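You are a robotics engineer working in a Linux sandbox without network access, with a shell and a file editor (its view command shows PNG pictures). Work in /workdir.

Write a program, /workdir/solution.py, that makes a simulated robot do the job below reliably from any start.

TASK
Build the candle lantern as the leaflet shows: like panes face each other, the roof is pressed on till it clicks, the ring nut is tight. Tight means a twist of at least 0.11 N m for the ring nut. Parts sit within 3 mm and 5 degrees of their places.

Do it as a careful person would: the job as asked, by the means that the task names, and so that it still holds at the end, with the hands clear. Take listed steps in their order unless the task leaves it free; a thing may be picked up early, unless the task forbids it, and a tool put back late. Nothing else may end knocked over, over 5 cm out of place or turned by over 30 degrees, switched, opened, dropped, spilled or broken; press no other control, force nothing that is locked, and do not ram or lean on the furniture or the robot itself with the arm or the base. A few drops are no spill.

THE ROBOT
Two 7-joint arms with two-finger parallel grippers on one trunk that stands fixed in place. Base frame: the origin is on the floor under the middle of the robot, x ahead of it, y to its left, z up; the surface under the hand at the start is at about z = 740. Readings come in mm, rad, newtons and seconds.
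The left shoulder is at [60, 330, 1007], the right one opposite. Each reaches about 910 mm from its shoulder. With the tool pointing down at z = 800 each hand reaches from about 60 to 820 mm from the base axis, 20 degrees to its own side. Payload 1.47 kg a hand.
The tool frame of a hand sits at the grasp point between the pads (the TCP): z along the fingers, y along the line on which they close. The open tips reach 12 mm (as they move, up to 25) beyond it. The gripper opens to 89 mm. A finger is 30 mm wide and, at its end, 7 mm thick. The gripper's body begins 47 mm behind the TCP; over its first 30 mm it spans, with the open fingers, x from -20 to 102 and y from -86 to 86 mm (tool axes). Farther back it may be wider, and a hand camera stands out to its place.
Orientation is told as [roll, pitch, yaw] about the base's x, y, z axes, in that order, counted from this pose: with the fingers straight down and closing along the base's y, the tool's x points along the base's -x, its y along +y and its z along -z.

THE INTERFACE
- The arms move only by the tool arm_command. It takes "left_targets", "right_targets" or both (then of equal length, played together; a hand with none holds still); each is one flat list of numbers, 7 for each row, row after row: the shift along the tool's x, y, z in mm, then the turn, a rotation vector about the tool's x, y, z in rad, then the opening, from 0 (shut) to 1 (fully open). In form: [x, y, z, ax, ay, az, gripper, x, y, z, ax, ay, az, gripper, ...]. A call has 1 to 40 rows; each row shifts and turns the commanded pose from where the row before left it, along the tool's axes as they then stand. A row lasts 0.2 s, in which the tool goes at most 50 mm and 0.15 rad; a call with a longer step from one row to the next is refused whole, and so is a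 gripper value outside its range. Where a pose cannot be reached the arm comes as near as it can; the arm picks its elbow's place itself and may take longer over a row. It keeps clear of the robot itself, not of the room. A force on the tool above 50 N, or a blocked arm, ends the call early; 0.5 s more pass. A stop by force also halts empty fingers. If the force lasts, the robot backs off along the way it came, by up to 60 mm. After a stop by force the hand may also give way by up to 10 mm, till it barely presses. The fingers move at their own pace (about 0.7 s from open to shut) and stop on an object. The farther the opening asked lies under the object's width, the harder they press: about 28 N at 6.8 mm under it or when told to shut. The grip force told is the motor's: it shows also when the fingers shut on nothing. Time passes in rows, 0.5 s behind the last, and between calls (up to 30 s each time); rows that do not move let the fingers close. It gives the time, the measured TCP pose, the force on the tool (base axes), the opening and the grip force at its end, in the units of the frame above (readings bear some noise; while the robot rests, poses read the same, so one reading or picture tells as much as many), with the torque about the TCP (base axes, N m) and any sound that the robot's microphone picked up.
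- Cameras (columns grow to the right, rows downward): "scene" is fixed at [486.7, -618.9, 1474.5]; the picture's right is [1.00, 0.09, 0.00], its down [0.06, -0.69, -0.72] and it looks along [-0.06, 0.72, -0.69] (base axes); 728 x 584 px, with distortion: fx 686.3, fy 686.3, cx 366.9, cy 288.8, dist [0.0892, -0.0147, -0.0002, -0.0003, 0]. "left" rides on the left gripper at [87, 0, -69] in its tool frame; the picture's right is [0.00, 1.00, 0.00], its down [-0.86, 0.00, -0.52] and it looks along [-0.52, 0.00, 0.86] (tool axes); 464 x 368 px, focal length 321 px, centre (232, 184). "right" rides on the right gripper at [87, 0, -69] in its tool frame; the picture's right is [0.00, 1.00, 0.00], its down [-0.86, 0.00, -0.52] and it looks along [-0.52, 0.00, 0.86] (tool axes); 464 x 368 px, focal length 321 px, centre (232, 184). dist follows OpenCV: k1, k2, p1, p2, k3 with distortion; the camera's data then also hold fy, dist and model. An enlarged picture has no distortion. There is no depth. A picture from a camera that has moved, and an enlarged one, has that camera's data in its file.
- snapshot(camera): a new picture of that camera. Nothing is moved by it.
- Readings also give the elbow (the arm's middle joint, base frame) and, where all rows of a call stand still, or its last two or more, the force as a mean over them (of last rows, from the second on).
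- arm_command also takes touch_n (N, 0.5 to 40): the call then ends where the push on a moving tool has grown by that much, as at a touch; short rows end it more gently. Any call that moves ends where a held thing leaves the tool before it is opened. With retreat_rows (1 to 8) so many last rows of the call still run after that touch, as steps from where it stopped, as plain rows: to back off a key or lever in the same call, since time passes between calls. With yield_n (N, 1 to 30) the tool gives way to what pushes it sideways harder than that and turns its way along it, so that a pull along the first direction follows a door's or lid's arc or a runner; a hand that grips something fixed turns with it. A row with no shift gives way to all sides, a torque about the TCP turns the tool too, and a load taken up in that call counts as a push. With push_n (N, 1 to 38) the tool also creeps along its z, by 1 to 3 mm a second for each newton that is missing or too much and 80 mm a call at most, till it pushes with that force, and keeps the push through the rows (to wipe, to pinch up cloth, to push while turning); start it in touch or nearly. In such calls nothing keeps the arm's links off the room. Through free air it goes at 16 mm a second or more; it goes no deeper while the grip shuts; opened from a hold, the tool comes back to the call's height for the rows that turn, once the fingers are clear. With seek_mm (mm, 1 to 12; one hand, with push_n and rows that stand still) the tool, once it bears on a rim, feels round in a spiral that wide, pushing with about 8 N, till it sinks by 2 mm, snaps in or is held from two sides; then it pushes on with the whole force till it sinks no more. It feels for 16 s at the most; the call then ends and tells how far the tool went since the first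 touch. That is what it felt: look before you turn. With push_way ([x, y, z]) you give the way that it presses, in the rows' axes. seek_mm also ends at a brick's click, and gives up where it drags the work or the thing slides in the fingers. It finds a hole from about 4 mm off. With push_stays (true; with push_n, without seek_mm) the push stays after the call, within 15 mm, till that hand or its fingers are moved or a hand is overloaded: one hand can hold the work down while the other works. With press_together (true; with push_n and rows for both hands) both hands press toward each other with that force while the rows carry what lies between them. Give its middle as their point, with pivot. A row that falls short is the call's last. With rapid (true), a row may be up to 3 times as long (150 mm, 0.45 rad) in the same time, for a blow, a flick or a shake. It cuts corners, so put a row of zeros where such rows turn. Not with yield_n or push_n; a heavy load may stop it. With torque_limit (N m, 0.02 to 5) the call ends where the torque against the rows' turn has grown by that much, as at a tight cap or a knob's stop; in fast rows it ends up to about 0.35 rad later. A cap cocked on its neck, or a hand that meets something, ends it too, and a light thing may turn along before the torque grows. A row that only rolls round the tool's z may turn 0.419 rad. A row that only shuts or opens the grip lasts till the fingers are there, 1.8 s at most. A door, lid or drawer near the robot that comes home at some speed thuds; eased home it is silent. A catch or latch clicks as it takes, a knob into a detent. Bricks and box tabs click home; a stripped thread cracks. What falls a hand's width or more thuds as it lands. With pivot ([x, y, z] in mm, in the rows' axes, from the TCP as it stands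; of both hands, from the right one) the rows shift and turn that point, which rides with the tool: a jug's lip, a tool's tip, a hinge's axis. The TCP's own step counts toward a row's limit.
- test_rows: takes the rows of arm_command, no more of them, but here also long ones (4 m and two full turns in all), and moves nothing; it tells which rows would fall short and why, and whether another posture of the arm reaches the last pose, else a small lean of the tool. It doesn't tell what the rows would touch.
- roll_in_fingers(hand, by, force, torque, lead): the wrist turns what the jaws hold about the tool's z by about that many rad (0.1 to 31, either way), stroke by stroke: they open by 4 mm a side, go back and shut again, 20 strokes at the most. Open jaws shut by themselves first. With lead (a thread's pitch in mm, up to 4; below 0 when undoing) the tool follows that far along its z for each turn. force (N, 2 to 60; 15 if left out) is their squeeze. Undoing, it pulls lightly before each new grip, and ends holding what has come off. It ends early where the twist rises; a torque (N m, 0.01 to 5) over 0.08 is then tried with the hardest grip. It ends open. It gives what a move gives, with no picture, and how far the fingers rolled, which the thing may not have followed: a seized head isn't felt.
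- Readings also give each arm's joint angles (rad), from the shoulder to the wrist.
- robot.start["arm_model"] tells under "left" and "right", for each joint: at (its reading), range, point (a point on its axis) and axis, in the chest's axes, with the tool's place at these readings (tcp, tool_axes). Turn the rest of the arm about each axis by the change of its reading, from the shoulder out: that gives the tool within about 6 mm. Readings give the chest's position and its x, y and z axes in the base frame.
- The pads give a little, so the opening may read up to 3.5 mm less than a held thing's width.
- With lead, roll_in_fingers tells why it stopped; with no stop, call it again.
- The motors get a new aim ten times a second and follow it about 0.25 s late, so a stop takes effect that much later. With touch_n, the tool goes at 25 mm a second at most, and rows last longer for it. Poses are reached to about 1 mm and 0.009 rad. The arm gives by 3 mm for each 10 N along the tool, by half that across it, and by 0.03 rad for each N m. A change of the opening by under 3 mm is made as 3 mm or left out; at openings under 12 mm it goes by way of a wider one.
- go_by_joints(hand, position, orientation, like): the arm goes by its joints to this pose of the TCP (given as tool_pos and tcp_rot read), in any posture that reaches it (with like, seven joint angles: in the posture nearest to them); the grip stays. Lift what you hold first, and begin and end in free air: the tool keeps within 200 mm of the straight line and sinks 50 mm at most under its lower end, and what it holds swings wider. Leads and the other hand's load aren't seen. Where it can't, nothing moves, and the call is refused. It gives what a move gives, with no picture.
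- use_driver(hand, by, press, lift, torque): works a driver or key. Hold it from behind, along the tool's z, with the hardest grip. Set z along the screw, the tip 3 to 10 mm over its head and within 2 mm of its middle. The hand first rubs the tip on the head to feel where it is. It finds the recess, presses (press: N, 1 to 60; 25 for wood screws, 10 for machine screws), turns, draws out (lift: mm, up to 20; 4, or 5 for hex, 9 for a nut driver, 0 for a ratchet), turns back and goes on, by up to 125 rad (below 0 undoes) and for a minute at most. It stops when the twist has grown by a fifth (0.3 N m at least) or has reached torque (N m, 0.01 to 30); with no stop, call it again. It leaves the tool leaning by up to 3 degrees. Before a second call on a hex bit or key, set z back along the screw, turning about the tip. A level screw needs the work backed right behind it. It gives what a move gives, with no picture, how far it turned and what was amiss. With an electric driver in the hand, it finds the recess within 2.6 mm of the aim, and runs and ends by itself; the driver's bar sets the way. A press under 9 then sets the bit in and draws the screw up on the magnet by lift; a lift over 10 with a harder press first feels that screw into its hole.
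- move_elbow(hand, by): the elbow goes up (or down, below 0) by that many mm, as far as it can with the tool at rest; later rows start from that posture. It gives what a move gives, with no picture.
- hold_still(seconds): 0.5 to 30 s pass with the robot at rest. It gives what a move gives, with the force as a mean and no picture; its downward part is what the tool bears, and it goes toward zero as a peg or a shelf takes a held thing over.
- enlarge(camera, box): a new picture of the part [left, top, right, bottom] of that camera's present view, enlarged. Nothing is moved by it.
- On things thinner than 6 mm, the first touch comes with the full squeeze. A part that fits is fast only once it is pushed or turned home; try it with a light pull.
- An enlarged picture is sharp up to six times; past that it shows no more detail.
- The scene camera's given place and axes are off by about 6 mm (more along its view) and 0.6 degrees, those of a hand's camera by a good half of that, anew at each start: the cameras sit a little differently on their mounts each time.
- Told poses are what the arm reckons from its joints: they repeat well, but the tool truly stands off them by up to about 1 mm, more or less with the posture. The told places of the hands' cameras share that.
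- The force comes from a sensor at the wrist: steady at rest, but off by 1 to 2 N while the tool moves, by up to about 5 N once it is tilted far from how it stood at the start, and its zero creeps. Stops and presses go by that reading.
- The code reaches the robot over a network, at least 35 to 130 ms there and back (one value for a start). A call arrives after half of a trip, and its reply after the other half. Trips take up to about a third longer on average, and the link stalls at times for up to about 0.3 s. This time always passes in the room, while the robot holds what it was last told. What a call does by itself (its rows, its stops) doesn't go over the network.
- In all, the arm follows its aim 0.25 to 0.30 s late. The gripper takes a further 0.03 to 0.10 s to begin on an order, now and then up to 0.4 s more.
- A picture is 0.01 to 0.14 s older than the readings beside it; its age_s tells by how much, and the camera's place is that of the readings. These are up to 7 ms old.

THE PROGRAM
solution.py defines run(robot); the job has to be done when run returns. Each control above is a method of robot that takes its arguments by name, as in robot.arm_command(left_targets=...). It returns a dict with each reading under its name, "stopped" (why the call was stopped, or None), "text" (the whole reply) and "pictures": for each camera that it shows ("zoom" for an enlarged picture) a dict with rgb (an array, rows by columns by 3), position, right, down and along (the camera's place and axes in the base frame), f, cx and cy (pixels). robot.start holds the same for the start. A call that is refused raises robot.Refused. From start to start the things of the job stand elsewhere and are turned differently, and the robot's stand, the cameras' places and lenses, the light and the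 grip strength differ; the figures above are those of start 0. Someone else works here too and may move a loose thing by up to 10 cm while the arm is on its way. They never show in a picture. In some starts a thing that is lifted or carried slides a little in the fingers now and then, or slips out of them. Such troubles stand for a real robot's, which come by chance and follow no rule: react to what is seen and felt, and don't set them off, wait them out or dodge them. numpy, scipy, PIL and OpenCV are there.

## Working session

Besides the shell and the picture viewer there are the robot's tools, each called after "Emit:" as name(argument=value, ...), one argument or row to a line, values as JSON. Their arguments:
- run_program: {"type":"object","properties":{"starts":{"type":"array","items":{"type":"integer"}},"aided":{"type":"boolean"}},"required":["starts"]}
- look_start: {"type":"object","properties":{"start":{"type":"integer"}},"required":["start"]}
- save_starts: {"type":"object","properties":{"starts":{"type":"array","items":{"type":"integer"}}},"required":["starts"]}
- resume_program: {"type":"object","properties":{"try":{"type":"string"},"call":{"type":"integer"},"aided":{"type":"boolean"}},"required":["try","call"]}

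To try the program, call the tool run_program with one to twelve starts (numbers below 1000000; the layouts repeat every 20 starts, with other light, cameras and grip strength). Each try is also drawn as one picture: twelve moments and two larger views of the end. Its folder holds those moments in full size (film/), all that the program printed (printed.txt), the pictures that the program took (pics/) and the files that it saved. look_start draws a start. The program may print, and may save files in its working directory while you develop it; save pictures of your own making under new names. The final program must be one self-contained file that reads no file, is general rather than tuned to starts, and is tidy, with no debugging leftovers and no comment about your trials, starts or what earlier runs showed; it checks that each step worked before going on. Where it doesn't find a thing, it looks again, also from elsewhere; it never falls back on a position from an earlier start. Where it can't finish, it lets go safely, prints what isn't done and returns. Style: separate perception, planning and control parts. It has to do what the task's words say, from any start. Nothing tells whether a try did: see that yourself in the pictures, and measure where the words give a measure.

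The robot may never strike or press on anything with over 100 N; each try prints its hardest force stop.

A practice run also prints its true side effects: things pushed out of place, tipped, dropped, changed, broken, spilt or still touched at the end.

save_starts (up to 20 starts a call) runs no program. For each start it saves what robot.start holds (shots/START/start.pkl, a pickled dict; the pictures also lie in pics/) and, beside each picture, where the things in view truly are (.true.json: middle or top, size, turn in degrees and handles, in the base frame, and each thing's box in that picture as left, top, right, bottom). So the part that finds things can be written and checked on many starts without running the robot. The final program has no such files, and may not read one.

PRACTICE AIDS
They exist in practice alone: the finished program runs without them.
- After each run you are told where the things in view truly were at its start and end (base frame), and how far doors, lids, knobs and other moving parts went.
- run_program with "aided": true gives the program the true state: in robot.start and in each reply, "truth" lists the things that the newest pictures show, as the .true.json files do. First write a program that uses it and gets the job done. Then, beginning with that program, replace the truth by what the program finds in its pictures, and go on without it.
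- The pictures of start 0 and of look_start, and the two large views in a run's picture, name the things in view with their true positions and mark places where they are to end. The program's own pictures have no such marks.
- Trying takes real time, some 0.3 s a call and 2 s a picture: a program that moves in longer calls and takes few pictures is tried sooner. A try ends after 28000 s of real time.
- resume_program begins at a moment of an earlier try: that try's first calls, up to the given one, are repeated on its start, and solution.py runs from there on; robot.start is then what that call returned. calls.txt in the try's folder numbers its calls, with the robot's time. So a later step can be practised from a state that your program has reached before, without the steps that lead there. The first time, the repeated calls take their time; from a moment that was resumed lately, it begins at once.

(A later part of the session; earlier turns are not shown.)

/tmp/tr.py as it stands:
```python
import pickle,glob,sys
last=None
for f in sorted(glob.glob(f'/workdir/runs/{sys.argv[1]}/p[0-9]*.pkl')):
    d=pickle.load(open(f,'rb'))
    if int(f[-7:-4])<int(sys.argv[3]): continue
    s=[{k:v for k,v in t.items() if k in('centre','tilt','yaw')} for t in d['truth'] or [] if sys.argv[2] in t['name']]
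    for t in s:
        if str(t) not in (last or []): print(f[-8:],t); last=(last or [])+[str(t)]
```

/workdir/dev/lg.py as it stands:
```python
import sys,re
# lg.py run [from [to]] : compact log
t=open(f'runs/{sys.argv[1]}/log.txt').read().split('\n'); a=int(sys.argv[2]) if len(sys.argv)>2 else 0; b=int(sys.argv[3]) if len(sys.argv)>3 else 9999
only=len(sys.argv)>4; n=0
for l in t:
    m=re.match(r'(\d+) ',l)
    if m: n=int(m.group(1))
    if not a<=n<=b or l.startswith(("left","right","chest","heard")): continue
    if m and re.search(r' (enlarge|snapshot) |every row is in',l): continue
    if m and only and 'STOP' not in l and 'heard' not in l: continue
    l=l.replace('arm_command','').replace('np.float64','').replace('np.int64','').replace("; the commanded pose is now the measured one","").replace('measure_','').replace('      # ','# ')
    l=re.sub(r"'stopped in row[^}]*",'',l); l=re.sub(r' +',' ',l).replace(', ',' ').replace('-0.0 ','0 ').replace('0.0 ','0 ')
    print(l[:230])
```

View /workdir/view/a.png

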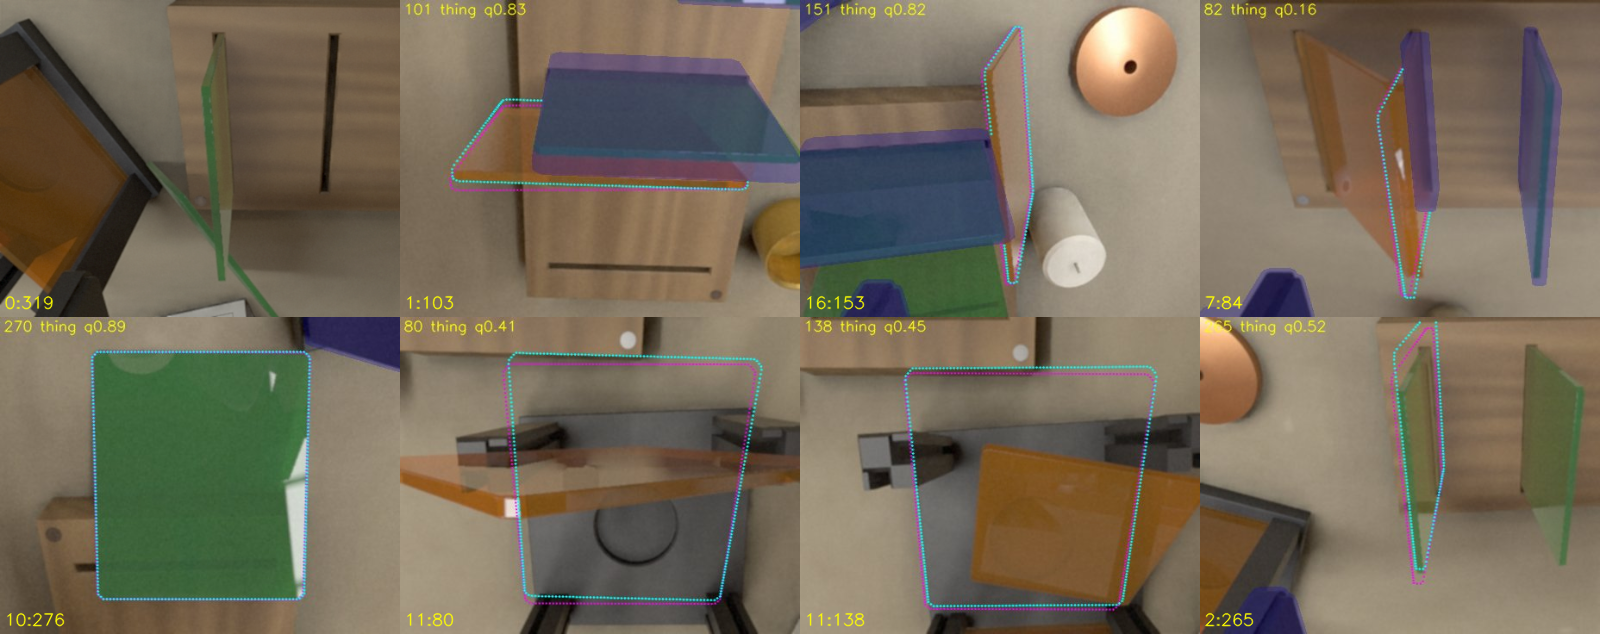

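```bash
cd /workdir && for a in "044_start10 316 320" "044_start10 361 365" "044_start10 405 411" "044_start6 98 106" "044_start6 192 199" "044_start2 78 84" "044_start2 221 227"; do echo "== $a"; python3 dev/lg.py $a | grep -v "fit \|SURVEY\|=====\|lantern_in" | sed 's/ q\[.*\]//; s/ T\[[^]]*\]//; s/stopped in//' | cut -c1-120 | tail -6; done; grep -h "TAKE" runs/044_start10/log.txt | tail -5; python3 /tmp/tr.py 044_start10 green 260 | awk 'NR%9==1' | cut -c1-200 | head
```

```text
== 044_start10 316 320
316 499.6 Lx2 [304.5 116.9 841.2] [-0.382 0.029 1.66] F[0.4 0.4 0.1] w88.8/0.1
317 503.9 {'touch_n': 5.0} Lx17 [334.0 117.5 770.3] [-0.381 0.03 1.661] F[0.9 1.0 1.3] w88.8/0 STOP  row 17 (left hand):
318 505.0 {'touch_n': 3.0} Lx15 [333.3 117.2 769.8] [-0.381 0.03 1.66] F[0.8 0.6 1.6] w89.2/0.4 STOP  row 2 (left hand):
319 506.1 Lx2 [332.1 116.9 771.2] [-0.382 0.03 1.66] F[0.2 0.5 0.0] w88.8/0
320 508.0 Lx2 [332.0 117.6 773.1] [-0.382 0.033 1.662] F[0.3 0.4 0.6] w72.5/0.4 STOP  row 2 (left hand): the held thing 
# PRINT Looking again as the part slipped out of the fingers.
== 044_start10 361 365
361 569.0 Lx2 [308.2 115.9 842.1] [-0.385 0.028 1.639] F[0.3 0.4 -0.1] w88.8/0.3
362 573.3 {'touch_n': 5.0} Lx17 [337.4 116.5 770.5] [-0.384 0.028 1.646] F[0.4 0.5 0.6] w88.8/0 STOP  row 17 (left hand)
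363 574.5 {'touch_n': 3.0} Lx15 [337.3 116.4 770.5] [-0.384 0.028 1.644] F[0.7 0.9 1.0] w88.8/0.1 STOP  row 3 (left hand
364 575.5 Lx2 [336.7 116.4 772.3] [-0.386 0.028 1.646] F[0.3 0.5 0.0] w88.8/0.1
365 577.2 Lx2 [335.9 116.5 773.5] [-0.389 0.028 1.644] F[-0.3 0.8 0.8] w71.6/0.5 STOP  row 2 (left hand): the held thing
# PRINT Looking again as the part slipped out of the fingers.
== 044_start10 405 411
408 649.7 {'touch_n': 3.0} Lx15 [340.9 116.9 771.2] [-0.417 0.014 1.609] F[0.6 0.5 1.5] w89.2/0.3 STOP  row 3 (left hand
409 650.8 Lx2 [339.8 116.8 773.2] [-0.417 0.016 1.609] F[0.3 0.7 0.0] w88.8/0
410 652.9 Lx2 [339.7 116.7 774.0] [-0.422 0.016 1.606] F[-2.0 -0.3 2.0] w72.9/2.4
# PRINT Looking again as the fingers closed to 72.9 mm not on the green pane.
411 653.9 Lx2 [339.8 117.0 774.2] [-0.422 0.016 1.607] F[-0.2 0.8 1.1] w72.0/0.8 STOP  row 1 (left hand): the held thing
# PRINT STOP the part slipped out of the fingers
== 044_start6 98 106
102 147.4 Rx2 [315.1 -85.1 838.5] [-0.174 0.009 2.301] F[0 0.2 0.2] w88.8/0
103 151.7 {'touch_n': 5.0} Rx16 [326.0 -76.1 760.2] [-0.168 0.005 2.302] F[-0.7 -1.6 3.7] w88.8/0 STOP  row 16 (right ha
104 152.8 {'touch_n': 3.0} Rx13 [326.1 -76.1 759.9] [-0.162 0.005 2.304] F[-1.0 -2.8 7.3] w88.8/0.4 STOP  row 3 (right h
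105 153.8 Rx2 [325.9 -76.5 761.7] [-0.162 0.005 2.302] F[0 0 0.1] w88.8/0
106 155.8 Rx2 [324.3 -77.7 762.4] [-0.131 0.002 2.306] F[-5.5 -6.5 15.7] w74.4/8.2 STOP  row 2 (right hand): the held th
# PRINT Looking again as the part slipped out of the fingers.
== 044_start6 192 199
195 303.3 Rx2 [338.4 -224.4 833.3] [0 0.002 -0.178] F[0 0.1 0.3] w88.8/0.1
196 307.1 {'touch_n': 5.0} Rx16 [338.8 -224.9 754.0] [-0.002 0 -0.18] F[0.2 0.2 0.2] w88.8/0
197 308.4 {'touch_n': 3.0} Rx12 [338.2 -224.4 752.3] [0 0 -0.18] F[0.1 0 0.2] w88.8/0 STOP  row 4 (right hand): touch
198 309.4 Rx2 [339.1 -224.6 753.9] [0 0 -0.18] F[0.2 0 0.2] w88.8/0.2
199 311.1 Rx2 [340.3 -223.2 758.1] [0.002 0 -0.178] F[0.2 0.1 0.2] w72.5/0 STOP  row 1 (right hand): the held thing left
# PRINT Looking again as the part slipped out of the fingers.
== 044_start2 78 84
79 113.3 go_by_joints Lx0 [523.7 255.8 904.4] [-0.006 0 -3.14] F[-0.1 0 0.0] w88.8/0
81 114.5 Lx2 [523.3 285.8 903.9] [0.001 0 -3.138] F[-0.2 -0.1 -0.4] w16.3/0
82 118.4 {'touch_n': 5.0} Lx16 [523.6 286.7 823.7] [0.001 0 -3.14] F[0.2 0.2 0.1] w16.3/0
83 119.6 Lx2 [523.5 285.7 823.5] [0 0 -3.14] F[0 0.5 -0.1] w3.0/25.1
84 121.4 Lx6 [523.5 286.0 945.6] [0.001 0 -3.14] F[0.1 -0.1 -0.7] w0.0/20.2 STOP  row 5 (left hand): the held thing left
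# PRINT Looking again as the part slipped out of the fingers.
== 044_start2 221 227
222 353.1 Lx2 [523.8 264.9 904.0] [0.002 0.002 0.0] F[0 -0.1 0.2] w88.8/0
224 354.5 Lx2 [524.5 244.4 904.4] [-0.063 0.002 0.0] F[0.1 0.3 -0.4] w16.3/0
225 358.4 {'touch_n': 5.0} Lx16 [523.9 238.8 823.7] [-0.061 0.001 -0.002] F[-0.2 0.1 -0.1] w16.3/0.1
226 359.7 Lx2 [523.9 238.7 823.7] [-0.063 0.002 0.0] F[-0.1 -0.6 0.0] w3.0/25.2
227 361.3 Lx6 [523.1 238.8 936.8] [-0.061 0.001 0.0] F[0.1 0.1 -0.3] w0.0/21.0 STOP  row 5 (left hand): the held thing l
# PRINT Looking again as the part slipped out of the fingers.
      # TAKE green pane slot tilt 0 w3 lean 0
      # TAKE green pane None tilt 65 w81 lean 2
      # TAKE green pane None tilt 88 w81 lean 22
      # TAKE green pane None tilt 88 w81 lean 22
      # TAKE green pane None tilt 89 w81 lean 24
p261.pkl {'centre': [412.0, 46.0, 761.0], 'yaw': -1.0, 'tilt': 115}
```

```bash
cd /workdir && wc -l src/*.py && cat mk.sh && cat src/g_job.py
```

```text
   85 src/a_head.py
  136 src/b_solid.py
  455 src/c_vision.py
  360 src/d_bench.py
  263 src/e_plan.py
  262 src/f_arm.py
  368 src/g_job.py
 1929 total
#!/bin/bash
# mk.sh [extra dev files]: development build;  mk.sh final: the program alone
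cd /workdir
if [ "$1" = final ]; then cat src/*.py > solution.py; else cat src/*.py dev/dbg.py "$@" > solution.py; fi
python3 -m py_compile solution.py && wc -l solution.py
# ======================================================================================
# Control: getting about, looking round and handling parts
# ======================================================================================

class Hands:
    """Both arms, and what they do with any part."""
    # x, y to the arm's own side, z, heading, lean and opening for wide pictures, in rounds
    VIEWS = [[(370, 330, 1120, 0.22, 0.26, 14.0), (370, 130, 1120, 0.0, 0.26, FULL_OPENING)],
             [(330, 430, 1100, 0.6, 0.1, FULL_OPENING), (480, 230, 1100, 0.0, 0.2, FULL_OPENING),
              (290, 120, 1080, -0.3, 0.3, FULL_OPENING)]]

    def __init__(self, link, bench):
        self.bench = bench
        self.arms = [Arm(link, hand) for hand in HANDS]

    @staticmethod
    def rest_pose(arm):
        return tool_pose((340, arm.side * 460, 1020), arm.side * 0.7, (0, 0.25, 0))

    def get_ready(self, arm):
        """Brings an arm to its rest and calibrates its camera on its own fingers."""
        outside = arm.aim[1, 3] - np.clip(arm.aim[1, 3], -480, 480)
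        if outside:
            arm.play([shifted(arm.aim, -way * Y) for way in np.linspace(0, outside, 2 + int(abs(outside) / 40))])
        arm.swing(self.rest_pose(arm))
        shots = [(arm.eye.shoot(box), arm.width) for box in ((0, 215, 193, 368), (271, 215, 464, 368))]
        arm.grip(36.0)
        arm.grip(36.0)
        arm.eye.mount = calibrate(shots + [(arm.eye.shoot((116, 184, 348, 368)), arm.width)]).pose

    def travel(self, arm, goal, opening=None):
        opening = arm.opening if opening is None else opening
        up, across, down = route(arm, goal, max(opening, arm.opening), self.bench.bodies())
        if apart(arm.aim, up)[0] > 1:
            arm.move(up, step=30.0)
        distance, angle = apart(up, across)
        if distance < 80 and angle < 0.3:
            return arm.move(across, down, step=30.0, opening=opening)
        arm.swing(across)
        if apart(across, down)[0] > 1 or opening != arm.opening:
            arm.move(down, step=30.0, opening=opening)

    def park(self, arm):
        if apart(arm.aim, self.rest_pose(arm))[0] > 20:
            self.travel(arm, self.rest_pose(arm))

    def make_way_for(self, arm):
        for other in self.arms:
            if other is not arm:
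                self.park(other)

    def survey(self):
        """Looks the table over with both hands' cameras, and from further places while something is missing."""
        pictures = []
        for views in self.VIEWS:
            for arm in self.arms:
                self.make_way_for(arm)
                for x, y, z, heading, lean, opening in views:
                    self.travel(arm, tool_pose((x, arm.side * y, z), arm.side * heading, (0, lean, 0)), opening)
                    pictures.append(arm.eye.look())
            if read_bench(pictures, self.bench):
                break
        for thing in self.bench.loose_ones(self.bench.wanted()[0]):
            if len(thing.kind.rests) > 1 and not thing.within:
                self.examine(thing)

    def examine(self, thing):
        """Looks closely at how a part rests, as it may have been dropped."""
        arm = min(self.arms, key=lambda arm: arm.stretch(thing.pose))
        self.make_way_for(arm)
        self.travel(arm, view_from_above(arm, thing), FULL_OPENING)
        fit = measure_dropped(arm.eye, thing, self.bench.bodies(thing))
        if fit.quality > GOOD_FIT:
            thing.pose = fit.pose

    @staticmethod
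    def close_on(arm, thing, grasp):
        hold = Hold(arm, thing.kind, grasp, inverse(arm.measured()) @ thing.pose)
        arm.grip(max(grasp.width - grasp.give - 5, 0.0))
        if not hold.firm:
            raise Setback(f"the fingers closed to {arm.width:.1f} mm, not on the {thing.kind.name}")
        arm.hold = hold
        return hold

    @staticmethod
    def let_go(arm):
        arm.relax()
        arm.hold = None
        arm.grip(arm.width + 15)

    def take(self, arm, thing, grasp):
        """Measures a loose part from close by and closes on it."""
        aside = 30 if grasp.width == GRASPS[PANE].width else 0
        self.travel(arm, thing.pose @ grasp.on_part @ LOOKING @ pose(aside * Y), FULL_OPENING if aside else max(grasp.opening, 55))
        fit = measure_thing(arm.eye.look_at(*thing.body, 14), thing, self.bench.bodies(thing))
        if fit.quality < GOOD_FIT:
            raise Setback(f"the {thing.kind.name} is not seen where it was")
        thing.pose = fit.pose
        tool, to_the_ground = thing.pose @ grasp.on_part, grasp.tips == [0.0]
        arm.move(tool @ LOOKING, opening=grasp.opening)
        if arm.feel(tool, 5.0, 5.0) and apart(arm.measured(), tool)[0] > (6.0 if to_the_ground else 2.5):
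            raise Setback(f"the fingers met something on their way to the {thing.kind.name}")
        if to_the_ground:
            arm.feel(tool @ pose(12 * Z), 3.0, 1.0)
            arm.move(arm.measured() @ pose((finger_advance(grasp.opening) - finger_advance(grasp.width) + 1.2) * Z))
        hold = self.close_on(arm, thing, grasp)
        hold.origin = hold.pose
        self.bench.loose.remove(thing)
        return hold

    def put_down(self, hold, at):
        arm, tool = hold.arm, hold.tool_for(at)
        self.travel(arm, shifted(tool, 45 * Z))
        if not arm.feel(shifted(tool, 6 * Z), 5.0, 4.0):
            arm.feel(shifted(tool, -12 * Z), 4.0, 1.0)
        self.let_go(arm)
        self.bench.loose.append(Thing(hold.kind, at))

    def hand_over(self, hold, taker):
        """Passes a part that was picked up lying to the other hand, which then has it upright."""
        giver, grasp = hold.arm, GRASPS[hold.kind.solid]
        self.travel(giver, meeting_pose(giver))
        hold.measure()
        tool = taking_over(taker, hold)
        self.travel(taker, tool @ pose((0, 0, -70)), grasp.opening)
        if taker.feel(tool, 4.0, 5.0):
            raise Setback(f"the {taker.hand} hand met something on its way to take over the {hold.kind.name}")
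        taken = self.close_on(taker, Thing(hold.kind, hold.pose), grasp)
        giver.hold = None
        giver.grip(hold.grasp.opening)
        giver.move(giver.aim @ pose((0, 0, -60)))
        self.park(giver)
        return taken

    def clear(self):
        """Puts back what is still held and parks both hands, from wherever a step left them."""
        for arm in self.arms:
            arm.grip(arm.opening)
            if arm.hold and not arm.hold.firm:
                arm.hold = None
        for arm in sorted(self.arms, key=lambda arm: arm.hold is not None):
            if apart(arm.aim, self.rest_pose(arm))[0] > 20:
                arm.relax() if arm.hold else self.let_go(arm)
                arm.play(arm.trace([arm.aim @ pose((0, 0, -50))], 15.0, 0.1))
            if arm.hold:
                self.put_down(arm.hold, resting_place(self.arms, self.bench, arm.hold))
            self.park(arm)


# ======================================================================================
# Control: the job
# ======================================================================================

class Builder:
    TRIES = 4
    SETBACKS = 6
    PITCH = 1.0
    TWIST = 0.22

    def __init__(self, robot):
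        self.link, self.bench = Link(robot), Bench()
        self.hands = Hands(self.link, self.bench)

    # ---- fetching a part

    def workable(self, plan):
        """Asks the robot whether its arms can follow a plan."""
        kind, pick = plan.thing.kind, plan.thing.pose @ plan.grasp.on_part
        place = self.bench.frame.pose @ plan.seat @ inverse(pose_in_hand(kind))
        self.hands.make_way_for(plan.picker)
        if not plan.picker.can_reach(pick @ LIFTED):
            return False
        self.hands.make_way_for(plan.builder)
        return all(plan.builder.can_reach(place @ step) for step in coming_in(kind))

    def choose(self, name):
        """The best plan for a part of that name that the arms can follow, or None."""
        things = self.bench.loose_ones(name)
        if not things or not self.bench.frame:
            raise Setback(f"the {'frame' if things else name} is not found")
        things = [thing for thing in things if thing.within == "lantern"] or things
        plans = sorted((entry for thing in things for entry in plans_for(self.hands.arms, self.bench, thing)),
                       key=lambda entry: -entry[0])
        return next((plan for _, plan in plans[:12] if self.workable(plan)), None)

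    def bring_into_the_open(self, thing):
        """Moves a part to a free spot, if that can be done. A pane would topple there, so only a stray one is moved."""
        relay = not (thing.kind.solid is PANE and thing.within) and plan_relay(self.hands.arms, self.bench, thing)
        if relay:
            arm, grasp, at = relay
            self.hands.make_way_for(arm)
            hold = self.hands.take(arm, thing, grasp)
            self.hands.put_down(hold, at @ grasp.on_part @ hold.in_hand)
            self.hands.survey()

    def fetch(self, name):
        """Gets a part of that name upright into a hand that reaches the frame. Returns the hold and its seat."""
        plan = self.choose(name)
        if plan is None or plan.room < 5:
            self.bring_into_the_open(plan.thing if plan else self.bench.loose_ones(name)[0])
            plan = self.choose(name)
        if plan is None:
            raise Setback(f"no hand can bring the {name} to the frame")
        hold = self.hands.take(plan.picker, plan.thing, plan.grasp)
        return (hold if plan.builder is plan.picker else self.hands.hand_over(hold, plan.builder)), plan.seat

    # ---- setting it in

    def tool_at(self, hold, seat, height):
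        """The tool pose that has the part over its seat with its foot that high in the frame."""
        return hold.tool_for(self.bench.frame.pose @ shifted(seat, (height - seat[2, 3]) * Z))

    def excess(self, hold):
        """How far a held part stands above its home."""
        return (hold.pose - self.bench.frame.pose)[2, 3] - SEATS[hold.kind.solid].home

    def sight(self, hold, reach):
        """Measures the part in the fingers and the lantern below it. Returns how far the lantern was off."""
        hold.measure()
        if hold.kind.solid in (COWL, NUT):
            fit = measure_stud(hold.arm.eye, self.bench)
        else:
            fit = measure_lantern(hold.arm.eye, self.bench, [(hold.kind.solid, hold.pose)], reach)
        if fit.quality < GOOD_FIT:
            raise Setback("the lantern is not seen where it was")
        distance, angle = apart(fit.pose, self.bench.frame.pose)
        self.bench.frame.pose = fit.pose
        return distance + 50 * angle

    def line_up(self, hold, seat):
        arm, solid = hold.arm, hold.kind.solid
        mouth, hover = SEATS[solid].mouth, hover_height(hold.kind)
        self.hands.travel(arm, self.tool_at(hold, seat, hover) @ stand_off(hold.kind))
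        if self.sight(hold, 6.0) > 3 or hover > mouth + 40:
            arm.move(self.tool_at(hold, seat, mouth + 18) @ stand_off(hold.kind), step=20.0)
            self.sight(hold, 2.0)
        arm.pinpoint(self.tool_at(hold, seat, mouth + 13), hold.in_hand[:3, 3], 0.7 if solid in (PANE, ROOF) else 0.45)

    def lower(self, hold, seat):
        """Sinks a lined-up part, slowly at the mouth and near home, till it bears on something."""
        home, mouth = SEATS[hold.kind.solid]
        for height, force, step in ((mouth - 6, 4.0, 1.0), (home + 8, 8.0, 4.0), (home - 12, 5.0, 1.0)):
            goal = self.tool_at(hold, seat, height)
            if goal[2, 3] < hold.arm.aim[2, 3] and hold.arm.feel(goal, force, step):
                return True
        return False

    def settle(self, hold, missed_before):
        """Tells whether a loose-fitting part is home; one that missed before is helped the last bit of its way."""
        arm, solid = hold.arm, hold.kind.solid
        if missed_before and solid is not COWL and 2.0 < self.excess(hold) < 85:
            arm.press(14.0)
            arm.relax()
        if missed_before and solid is not PANE and self.excess(hold) > 2.6:
            arm.seek(6.0)
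        return -8.0 < self.excess(hold) < (14.0 if solid is PANE else 2.6)

    def click_home(self, hold, missed_before):
        """Presses the roof on till it is heard to snap, or at least holds against a pull."""
        def clicked():
            return any(word in sound for sound in self.link.sounds for word in ("snap", "click"))

        if self.excess(hold) > 6:
            return False
        hold.arm.press(43.0, until=clicked)
        hold.arm.press(15.0)
        hold.arm.relax()
        return clicked() or (self.excess(hold) < 1.5 and hold.arm.held_down())

    def catch_thread(self, hold, axis):
        """Gives the nut its first turn under a light push. Tells whether it has caught."""
        arm = hold.arm
        arm.hold = None
        arm.press(3.0)
        arm.spin(4.0, axis, 0.14, self.PITCH)
        if not arm.held_down():
            arm.hold = hold
            return False
        arm.relax(1.0)
        return True

    def run_down(self, arm, angle, axis, near_end):
        """Turns the nut on, bearing down so that the lantern stays put; slowly near the end. Tells whether it got stiff."""
        push, swing = (11.0, 0.05) if near_end else (6.0, 0.12)
        arm.press(push)
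        stiff = arm.spin(angle, axis, swing, self.PITCH, torque_limit=0.06)
        arm.relax(1.5)
        return stiff

    def tighten(self, arm, axis):
        """Turns on in small steps while bearing down firmly. Returns the twist reached."""
        arm.press(18.0)
        twists = [0.0]
        while len(twists) < 30 and min(twists[-2:]) < self.TWIST:
            arm.spin(0.03, axis, 0.015)
            twists.append(arm.load()[5])
        arm.relax()
        return min(twists[-2:])

    def screw_on(self, hold, missed_before):
        """Runs the nut down the stud by half turns and tightens it."""
        arm = hold.arm
        if missed_before:
            arm.seek(6.0)
        axis = hold.pose[:2, 3]
        if not self.catch_thread(hold, axis):
            return False
        stroke_end = arm.heading
        for stroke in range(26):
            if arm.heading < stroke_end + 0.3:
                arm.grip(46.0)
                arm.spin(-np.pi, axis, 0.14)
                arm.grip(0.0)
                if not hold.firm:
                    raise Setback("the fingers did not close on the nut's ring")
            if self.run_down(arm, arm.heading - stroke_end, axis, stroke >= 9):
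                twist = self.tighten(arm, axis)
                if twist > 0.7 * self.TWIST:
                    hold.measure()
                    if self.excess(hold) > 4 and stroke < 7:
                        raise Setback("the nut has jammed before it is down on the cowl")
                    print(f"The ring nut is tightened to {twist:.2f} N m.")
                    return True
        raise Setback("the nut does not get tight")

    def set_in(self, hold, seat):
        """Builds a held part in; where it is blocked, lifts it, looks again and tries anew."""
        finish = {ROOF: self.click_home, NUT: self.screw_on}.get(hold.kind.solid, self.settle)
        for attempt in range(self.TRIES):
            self.line_up(hold, seat)
            self.link.sounds.clear()
            if self.lower(hold, seat) and finish(hold, attempt > 0):
                self.bench.built.append((hold.kind, seat))
                self.hands.let_go(hold.arm)
                return
            hold.arm.relax()
        raise Setback(f"the {hold.kind.name} does not go home")

    # ---- the whole job

    def build(self):
        for arm in self.hands.arms:
            self.hands.get_ready(arm)
        setbacks, surveyed = [], False
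        while self.bench.wanted():
            try:
                if not surveyed:
                    self.hands.clear()
                    self.hands.survey()
                    surveyed = True
                self.set_in(*self.fetch(self.bench.wanted()[0]))
            except Setback as setback:
                setbacks.append(len(self.bench.built))
                if setbacks.count(setbacks[-1]) == self.SETBACKS:
                    raise
                print(f"Looking again, as {setback}.")
                surveyed = False


def run(robot):
    builder = Builder(robot)
    for step in (builder.build, builder.hands.clear):
        try:
            step()
        except Setback as setback:
            print(f"Stopped, as {setback}.")
    wanted = builder.bench.wanted()
    print(f"Not done: {', '.join(wanted)}." if wanted else "The lantern is built.")
```

```bash
cd /workdir && cat src/a_head.py src/e_plan.py
```

```text
"""Builds the candle lantern of the leaflet: cup, candle, panes, roof, cowl and ring nut.

Units are mm, rad and N. A pose is a 4 x 4 matrix in the base frame unless it says otherwise.
"""
import itertools
from collections import namedtuple
from functools import cache, cached_property

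import cv2
import numpy as np
from scipy.spatial import ConvexHull
from scipy.spatial.transform import Rotation

# ======================================================================================
# Geometry
# ======================================================================================

X, Y, Z = np.eye(3)
HANDS = ("left", "right")
TOOL_DOWN = np.diag([-1.0, 1.0, -1.0])


def turn(vector):
    return Rotation.from_rotvec(np.asarray(vector, float)).as_matrix()


def turn_vector(matrix):
    return Rotation.from_matrix(matrix[:3, :3]).as_rotvec()


def pose(position=(0, 0, 0), axes=np.eye(3)):
    result = np.eye(4)
    result[:3, :3], result[:3, 3] = axes, position
    return result


def upright(x, y, z, yaw=0.0):
    return pose((x, y, z), turn(yaw * Z))


def inverse(at):
    return pose(-at[:3, :3].T @ at[:3, 3], at[:3, :3].T)


def carry(at, points):
    return np.asarray(points, float) @ at[:3, :3].T + at[:3, 3]


def shifted(at, by):
    return pose(at[:3, 3] + by, at[:3, :3])


def turned(at, point, yaw):
    """A pose turned about the vertical through a point."""
    return upright(point[0], point[1], 0, yaw) @ pose((-point[0], -point[1], 0)) @ at


def yaw_of(at):
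    return np.arctan2(at[1, 0], at[0, 0])


def tilt_of(at):
    return np.arccos(np.clip(at[2, 2], -1, 1))


def wrap(angle, period=2 * np.pi):
    return (angle + period / 2) % period - period / 2


def apart(a, b):
    """Distance and angle between two poses."""
    return np.linalg.norm(a[:3, 3] - b[:3, 3]), np.linalg.norm(turn_vector(a[:3, :3].T @ b[:3, :3]))


def tool_pose(position, heading, lean=(0, 0, 0)):
    """A hand leant from straight down and turned about the vertical; at heading 0 its camera is on the robot's side."""
    return pose(position, turn(heading * Z) @ turn(lean) @ TOOL_DOWN)


def heading_and_lean(tool):
    _, _, z, w = Rotation.from_matrix(tool[:3, :3] @ TOOL_DOWN).as_quat()
    heading = wrap(2 * np.arctan2(z, w))
    return heading, turn_vector(turn(-heading * Z) @ tool[:3, :3] @ TOOL_DOWN)


# ======================================================================================
# Planning: grasps, seats, clearance and routes
# ======================================================================================

# Width between the pads, opening on approach, heights of the finger tips above the part's lowest point (the deepest
# grasp first), for a lying part the point on its axis over which the hand stands, by how much the width may turn
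# out less, and, once one is chosen, the tool's pose in the part's frame.
Grasp = namedtuple("Grasp", "width opening tips along give on_part", defaults=[0.0, 4.0, None])
GRASPS = {CUP: Grasp(40.1, 58.0, [9.5]), CANDLE: Grasp(34.0, 52.0, [29.0]), PANE: Grasp(3.0, 16.0, [54.0, 70.0], give=1.5),
          ROOF: Grasp(44.0, 64.0, [36.0]), COWL: Grasp(56.1, 72.0, [1.8]), NUT: Grasp(6.2, 30.0, [20.0], give=3.0)}
SIDE_GRASPS = {NUT: Grasp(22.0, 38.0, [2.0], -4.0), CANDLE: Grasp(34.0, 52.0, [8.0], 8.0),
               PANE: Grasp(81.0, FULL_OPENING, [0.0], 30.0)}

CARRY_HEIGHT = 122.0
LOOKING = pose(-80 * Z)
LIFTED = pose(-(CARRY_HEIGHT + 8) * Z)

Plan = namedtuple("Plan", "thing picker grasp builder seat room")


def hover_height(kind):
    """Height of a carried part's foot when it arrives over the frame."""
    return max(SEATS[kind.solid].mouth, 108.0) + 25.0


def stand_off(kind):
    """The step from over the seat to where the hand looks at it: for the stud, the camera goes straight above."""
    return pose((-55 if kind.solid in (COWL, NUT) else 0, 0, 0))


def coming_in(kind):
    """The steps from the hand's last pose in the frame to those it has to reach coming and going."""
    above = pose(-max(hover_height(kind) - SEATS[kind.solid].home, 65.0 if kind.solid is ROOF else 48.0) * Z)
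    return [above, above @ stand_off(kind)]


def cloud(points):
    """Points all over the box that holds the given ones."""
    low, high = points.min(0), points.max(0)
    spacing = max(9.0, (high - low).min() / 5)
    grid = np.array(list(itertools.product(*(np.linspace(a, b, 2 + int((b - a) / spacing)) for a, b in zip(low, high)))))
    return grid[np.any((grid == low) | (grid == high), axis=1)]


def hand_pieces(opening):
    """Bounds of the fingers, the knuckles, the body, the camera on its strut, the box on the back and the wrist."""
    knuckle = 55 + 0.36 * opening
    return finger_tips(opening).pieces + finger_roots(opening).pieces + [
        block(-20, 20, -knuckle, knuckle, -77, -42), block(-34, 36, -55, 55, -170, -77),
        block(74, 108, -17, 17, -96, -60), block(30, 80, -8, 8, -125, -80), block(-56, -30, -17, 17, -117, -80),
        block(-55, 55, -55, 55, -280, -170)]


@cache
def hand_cloud(opening):
    return np.vstack([cloud(piece) for piece in hand_pieces(opening)])


def clearance(points, bodies, least=60.0):
    """The least distance between the points and the (solid, pose) pairs, if under `least`; negative where they overlap."""
    for solid, at in bodies:
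        local = carry(inverse(at), points)
        near = np.all((local > solid.points.min(0) - least) & (local < solid.points.max(0) + least), axis=1)
        if near.any():
            least = min(least, solid.distance(local[near]).min())
    return least


def from_above(thing, grasp, point, heading, tips, lean=0.0):
    """The grasp over a point, at that heading, with the tips that high on the part and the hand leant toward its camera."""
    height = thing.lowest + tips + 13 * np.sin(lean)
    tool = tool_pose((point[0], point[1], height), heading, -lean * Y) @ pose((-20 * lean, 0, -finger_reach(grasp.width)))
    return grasp._replace(on_part=inverse(thing.pose) @ tool)


def grasps_of(thing):
    """The grasps after which a part can be built in. A lying one gets its top on the camera's side."""
    kind = thing.kind
    if thing.lying:
        grasp, level = SIDE_GRASPS[kind.solid], Thing(kind, max(kind.rests, key=tilt_of))
        return [from_above(level, grasp, carry(level.pose, grasp.along * Z), np.pi / 2, grasp.tips[0])]
    grasp, headings = GRASPS[kind.solid], np.arange(0, 2 * np.pi, kind.symmetry or np.pi / 12)
    return [from_above(Thing(kind, ON_FOOT), grasp, (0, 0), heading, tips) for tips in grasp.tips for heading in headings]


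def rough_grasps_of(thing):
    """Grasps from any side, leant for room or reach, that will do to move a part. It may turn in them."""
    if thing.kind.solid is PANE:
        return rough_pane_grasps(thing)
    usual = (SIDE_GRASPS if thing.lying else GRASPS)[thing.kind.solid]
    tips = 0.0 if thing.lying else usual.tips[0]
    points, grasps = carry(thing.pose, thing.kind.solid.points), []
    points = points[points[:, 2] >= thing.lowest + tips]
    for heading in yaw_of(thing.pose) + np.arange(0, 2 * np.pi, np.pi / 12):
        seen = points @ turn(heading * Z)
        width, middle = np.ptp(seen[:, 1]).round(), turn(heading * Z) @ (seen.min(0) + seen.max(0)) / 2
        grasp = Grasp(width, min(width + 15, FULL_OPENING), [tips], give=width - usual.width + 4)
        grasps += [from_above(thing, grasp, middle, heading, tips, lean) for lean in (0.0, 0.17, 0.34)]
    return [grasp for grasp in grasps if grasp.width < FULL_OPENING - 6]


def rough_pane_grasps(thing):
    """Grasps by the edges or by the faces, as nearly from above as the slope of a stray pane allows."""
    up, grasps = thing.pose[2, :3], []
    for y, lean in itertools.product((X, -X, Y, -Y), (0.0, 0.25, -0.25)):
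        if abs(up @ y) < 0.7:
            z = turn(lean * y) @ (y * (up @ y) - up) / np.sqrt(1 - (up @ y) ** 2)
            grasp, spots = (SIDE_GRASPS[PANE], np.outer((0, 15, 30), Z)) if y[0] else (GRASPS[PANE], np.outer((-12, -26), z))
            tools = [pose(PANE.middle + spot - finger_reach(grasp.width) * z, np.column_stack([np.cross(y, z), y, z]))
                     for spot in spots]
            grasps += [grasp._replace(on_part=tool) for tool in tools]
    return grasps


def pose_in_hand(kind):
    """Where an upright part sits in the tool frame when it was taken as planned."""
    grasp = GRASPS[kind.solid]
    return inverse(tool_pose((grasp.tips[0] + finger_reach(grasp.width)) * Z, 0.0))


def between_pads(kind, in_hand):
    """A part's pose in the tool frame once the pads have closed on it, centred and, if upright, counted from the usual yaw."""
    axes = in_hand[:3, :3]
    if axes[2, 2] < -0.99:
        yaw = yaw_of(inverse(pose_in_hand(kind)) @ in_hand)
        axes = pose_in_hand(kind)[:3, :3] @ turn((wrap(yaw, np.pi / 2) if kind.solid is ROOF else 0.0) * Z)
    return pose(in_hand[:3, 3] * (1, 0, 1), axes)


def seats_of(kind, bench, arm):
    """The poses in the frame to which an arm may bring a part; the nut's leaves the wrist all its room for screwing."""
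    if kind.solid is not NUT:
        return bench.open_seats(kind)
    heading = arm.bearing(bench.frame.pose) + arm.side * 3.1 + 2.0
    return [upright(0, 0, SEATS[NUT].home, heading - yaw_of(bench.frame.pose))]


def room_for(tool, opening, bodies):
    return clearance(carry(tool, hand_cloud(opening)), bodies)


def merit(arm, tool, steps, opening, bodies):
    """Room round the hand counts most, then an easy posture. The poses those steps away have to be in reach too."""
    stretch, wound = max(arm.stretch(tool @ step) for step in steps), arm.wrist_turn(tool)
    if stretch > arm.REACH or not 0.15 < wound < 5.6:
        return -np.inf
    room = np.interp(room_for(tool, opening, bodies), (-15, 0, 3, 8, 22), (-120, -25, 15, 40, 54))
    return room - 1.5 * abs(wound - 1.2) - stretch / 60 - max(stretch - 660, 0) / 6


def best_of(options):
    """The few best of some (merit, option) pairs, without those that are out of reach."""
    return sorted((entry for entry in options if np.isfinite(entry[0])), key=lambda entry: -entry[0])[:3]


def picks_for(arm, thing, grasps, bodies):
    """(merit, grasp) for the best ways in which an arm takes a part; a deep and straight grasp counts for more."""
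    tools = [thing.pose @ grasp.on_part for grasp in grasps]
    deepest = min(tool[2, 3] for tool in tools)

    def worth(tool, grasp):
        open_and_shut = min(merit(arm, tool, [LIFTED], opening, bodies) for opening in (grasp.opening, grasp.width))
        return open_and_shut - (tool[2, 3] - deepest) - 35 * np.hypot(*tool[:2, 2])

    return best_of((worth(tool, grasp), grasp) for tool, grasp in zip(tools, grasps) if tilt_of(tool) > 2.4)


def plans_for(arms, bench, thing, instead_of=None):
    """(merit, plan) for the ways to build a part in, best first. A lying part changes hands to get upright."""
    kind, plans = thing.kind, []
    bodies, surroundings = bench.bodies(thing, instead_of), bench.surroundings(thing, instead_of)
    for picker, other in (arms, arms[::-1]):
        builder = other if thing.lying else picker
        places = best_of((merit(builder, bench.frame.pose @ seat @ inverse(pose_in_hand(kind)), coming_in(kind),
                                GRASPS[kind.solid].opening, surroundings), seat) for seat in seats_of(kind, bench, builder))
        for first, grasp in picks_for(picker, thing, grasps_of(thing), bodies):
            room = room_for(thing.pose @ grasp.on_part, grasp.opening, bodies)
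            plans += [(first + second, Plan(thing, picker, grasp, builder, seat, room)) for second, seat in places]
    return sorted(plans, key=lambda entry: -entry[0])


def free_spots(arms, bench, thing):
    """The middles of a few bare patches of table, well within both arms' reach, with room for a part and a hand."""
    hull = ConvexHull(bench.table).equations
    radius = np.linalg.norm((carry(thing.pose, thing.kind.solid.points) - thing.middle)[:, :2], axis=1).max()
    grid = [np.array((x, y, TABLE + 10)) for x in range(240, 660, 20) for y in range(-300, 301, 20)
            if (hull @ (x, y, 1)).max() < -15]
    rooms = [clearance(spot[None], bench.bodies(thing), radius + 60) - radius for spot in grid]

    def worth(entry):
        spot, room = entry
        return min(room, 15) * 10 + room - max(arm.stretch(tool_pose(spot, 0.0)) for arm in arms) / 5

    spots = []
    for spot, room in sorted(zip(grid, rooms), key=worth, reverse=True):
        if not spots or (room > 12 and all(np.linalg.norm(spot - other) > 70 for other in spots)):
            spots.append(spot)
    return spots[:4] or [thing.middle]


def plan_relay(arms, bench, thing):
    """(arm, grasp, new pose) to move a part that cannot well be built in from where it is, or None.

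    The part keeps its slope; only a pane that stands on its long edge is tipped, so that it comes to lie flat.
    """
    grasps, bodies, options = grasps_of(thing) + rough_grasps_of(thing), bench.bodies(thing), []
    picks = [(arm, *pick) for arm in arms for pick in picks_for(arm, thing, grasps, bodies)]
    normal = thing.pose[:3, 1]
    on_long_edge = thing.kind.solid is PANE and thing.lying and normal[2] < 0.3
    set_down = Thing(thing.kind, pose(axes=turn(0.3 * on_long_edge * np.cross(normal, Z))) @ thing.pose)
    for spot, yaw in itertools.product(free_spots(arms, bench, thing), np.arange(8) * np.pi / 4):
        at = shifted(turned(set_down.pose, set_down.middle, yaw), (*(spot - set_down.middle)[:2], TABLE - set_down.lowest))
        onward = max((worth for worth, _ in plans_for(arms, bench, Thing(thing.kind, at), instead_of=thing)), default=-200.0)
        options += [(first + merit(arm, at @ grasp.on_part, [LIFTED], grasp.opening, bodies) + onward, (arm, grasp, at))
                    for arm, first, grasp in picks]
    return next((relay for _, relay in best_of(options)), None)


def resting_place(arms, bench, hold):
    """Where to put a held part away: back where it was found, or upright on a free spot."""
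    if hold.origin is not None:
        return hold.origin
    spot = free_spots(arms, bench, Thing(hold.kind, np.eye(4)))[0]
    return upright(spot[0], spot[1], TABLE, hold.arm.bearing(pose(spot)) + hold.arm.side * 1.2)


def view_from_above(arm, thing):
    """A tool pose that has the camera straight over a part; for a far part the hand turns so as to spare the arm."""
    tools = [tool_pose((0, 0, 0), arm.bearing(thing.pose) + arm.side * wound, (0, 0.3, 0)) for wound in (0.6, 1.6, 2.6)]
    views = [shifted(tool, thing.middle + 260 * Z - carry(tool, CAMERA_MOUNT[:3, 3])) for tool in tools]
    return min(views, key=lambda view: max(arm.stretch(view), 660))


def meeting_pose(giver):
    """Where a hand holds out a lying part, its top pointing up and toward the other hand."""
    return tool_pose((400, 0, 990), giver.side * np.pi / 2, (0, 0.916, 0))


def taking_over(taker, hold):
    """The tool pose that takes a held-out part upright, clear of the hand that holds it."""
    kind = hold.kind
    giver = [(Solid([piece]), hold.arm.measured()) for piece in hand_pieces(hold.grasp.width)]
    tools = [hold.pose @ upright(0, 0, 0, yaw) @ inverse(pose_in_hand(kind)) for yaw in QUARTERS[::2 if kind.symmetry else 1]]
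    return max(tools, key=lambda tool: merit(taker, tool, [LOOKING], GRASPS[kind.solid].opening, giver))


def route(arm, goal, opening, bodies):
    """Waypoints up, across and down to the goal; the way across clears any loose thing, and the given bodies."""
    start = arm.aim
    cargo = [carry(arm.hold.in_hand, cloud(arm.hold.kind.solid.points))] if arm.hold else []
    points = np.vstack([hand_cloud(opening)] + cargo)
    level = shifted(goal, (start[2, 3] - goal[2, 3]) * Z)
    swept = np.vstack([carry(at, points) for at in arm.arc(level) + arm.trace([level], 40.0, 0.4)]) - start[2, 3] * Z

    def room(height):
        return clearance(swept + height * Z, bodies, 25.0)

    lowest = max(TABLE + CARRY_HEIGHT - swept[:, 2].min(), min(start[2, 3], goal[2, 3]))
    heights = np.arange(lowest, max(lowest, 1100) + 1, 5.0)
    height = next((height for height in heights if room(height) > 20), None) or max(heights, key=room)
    return [shifted(at, max(height - at[2, 3], 0) * Z) for at in (start, goal)] + [goal]
```

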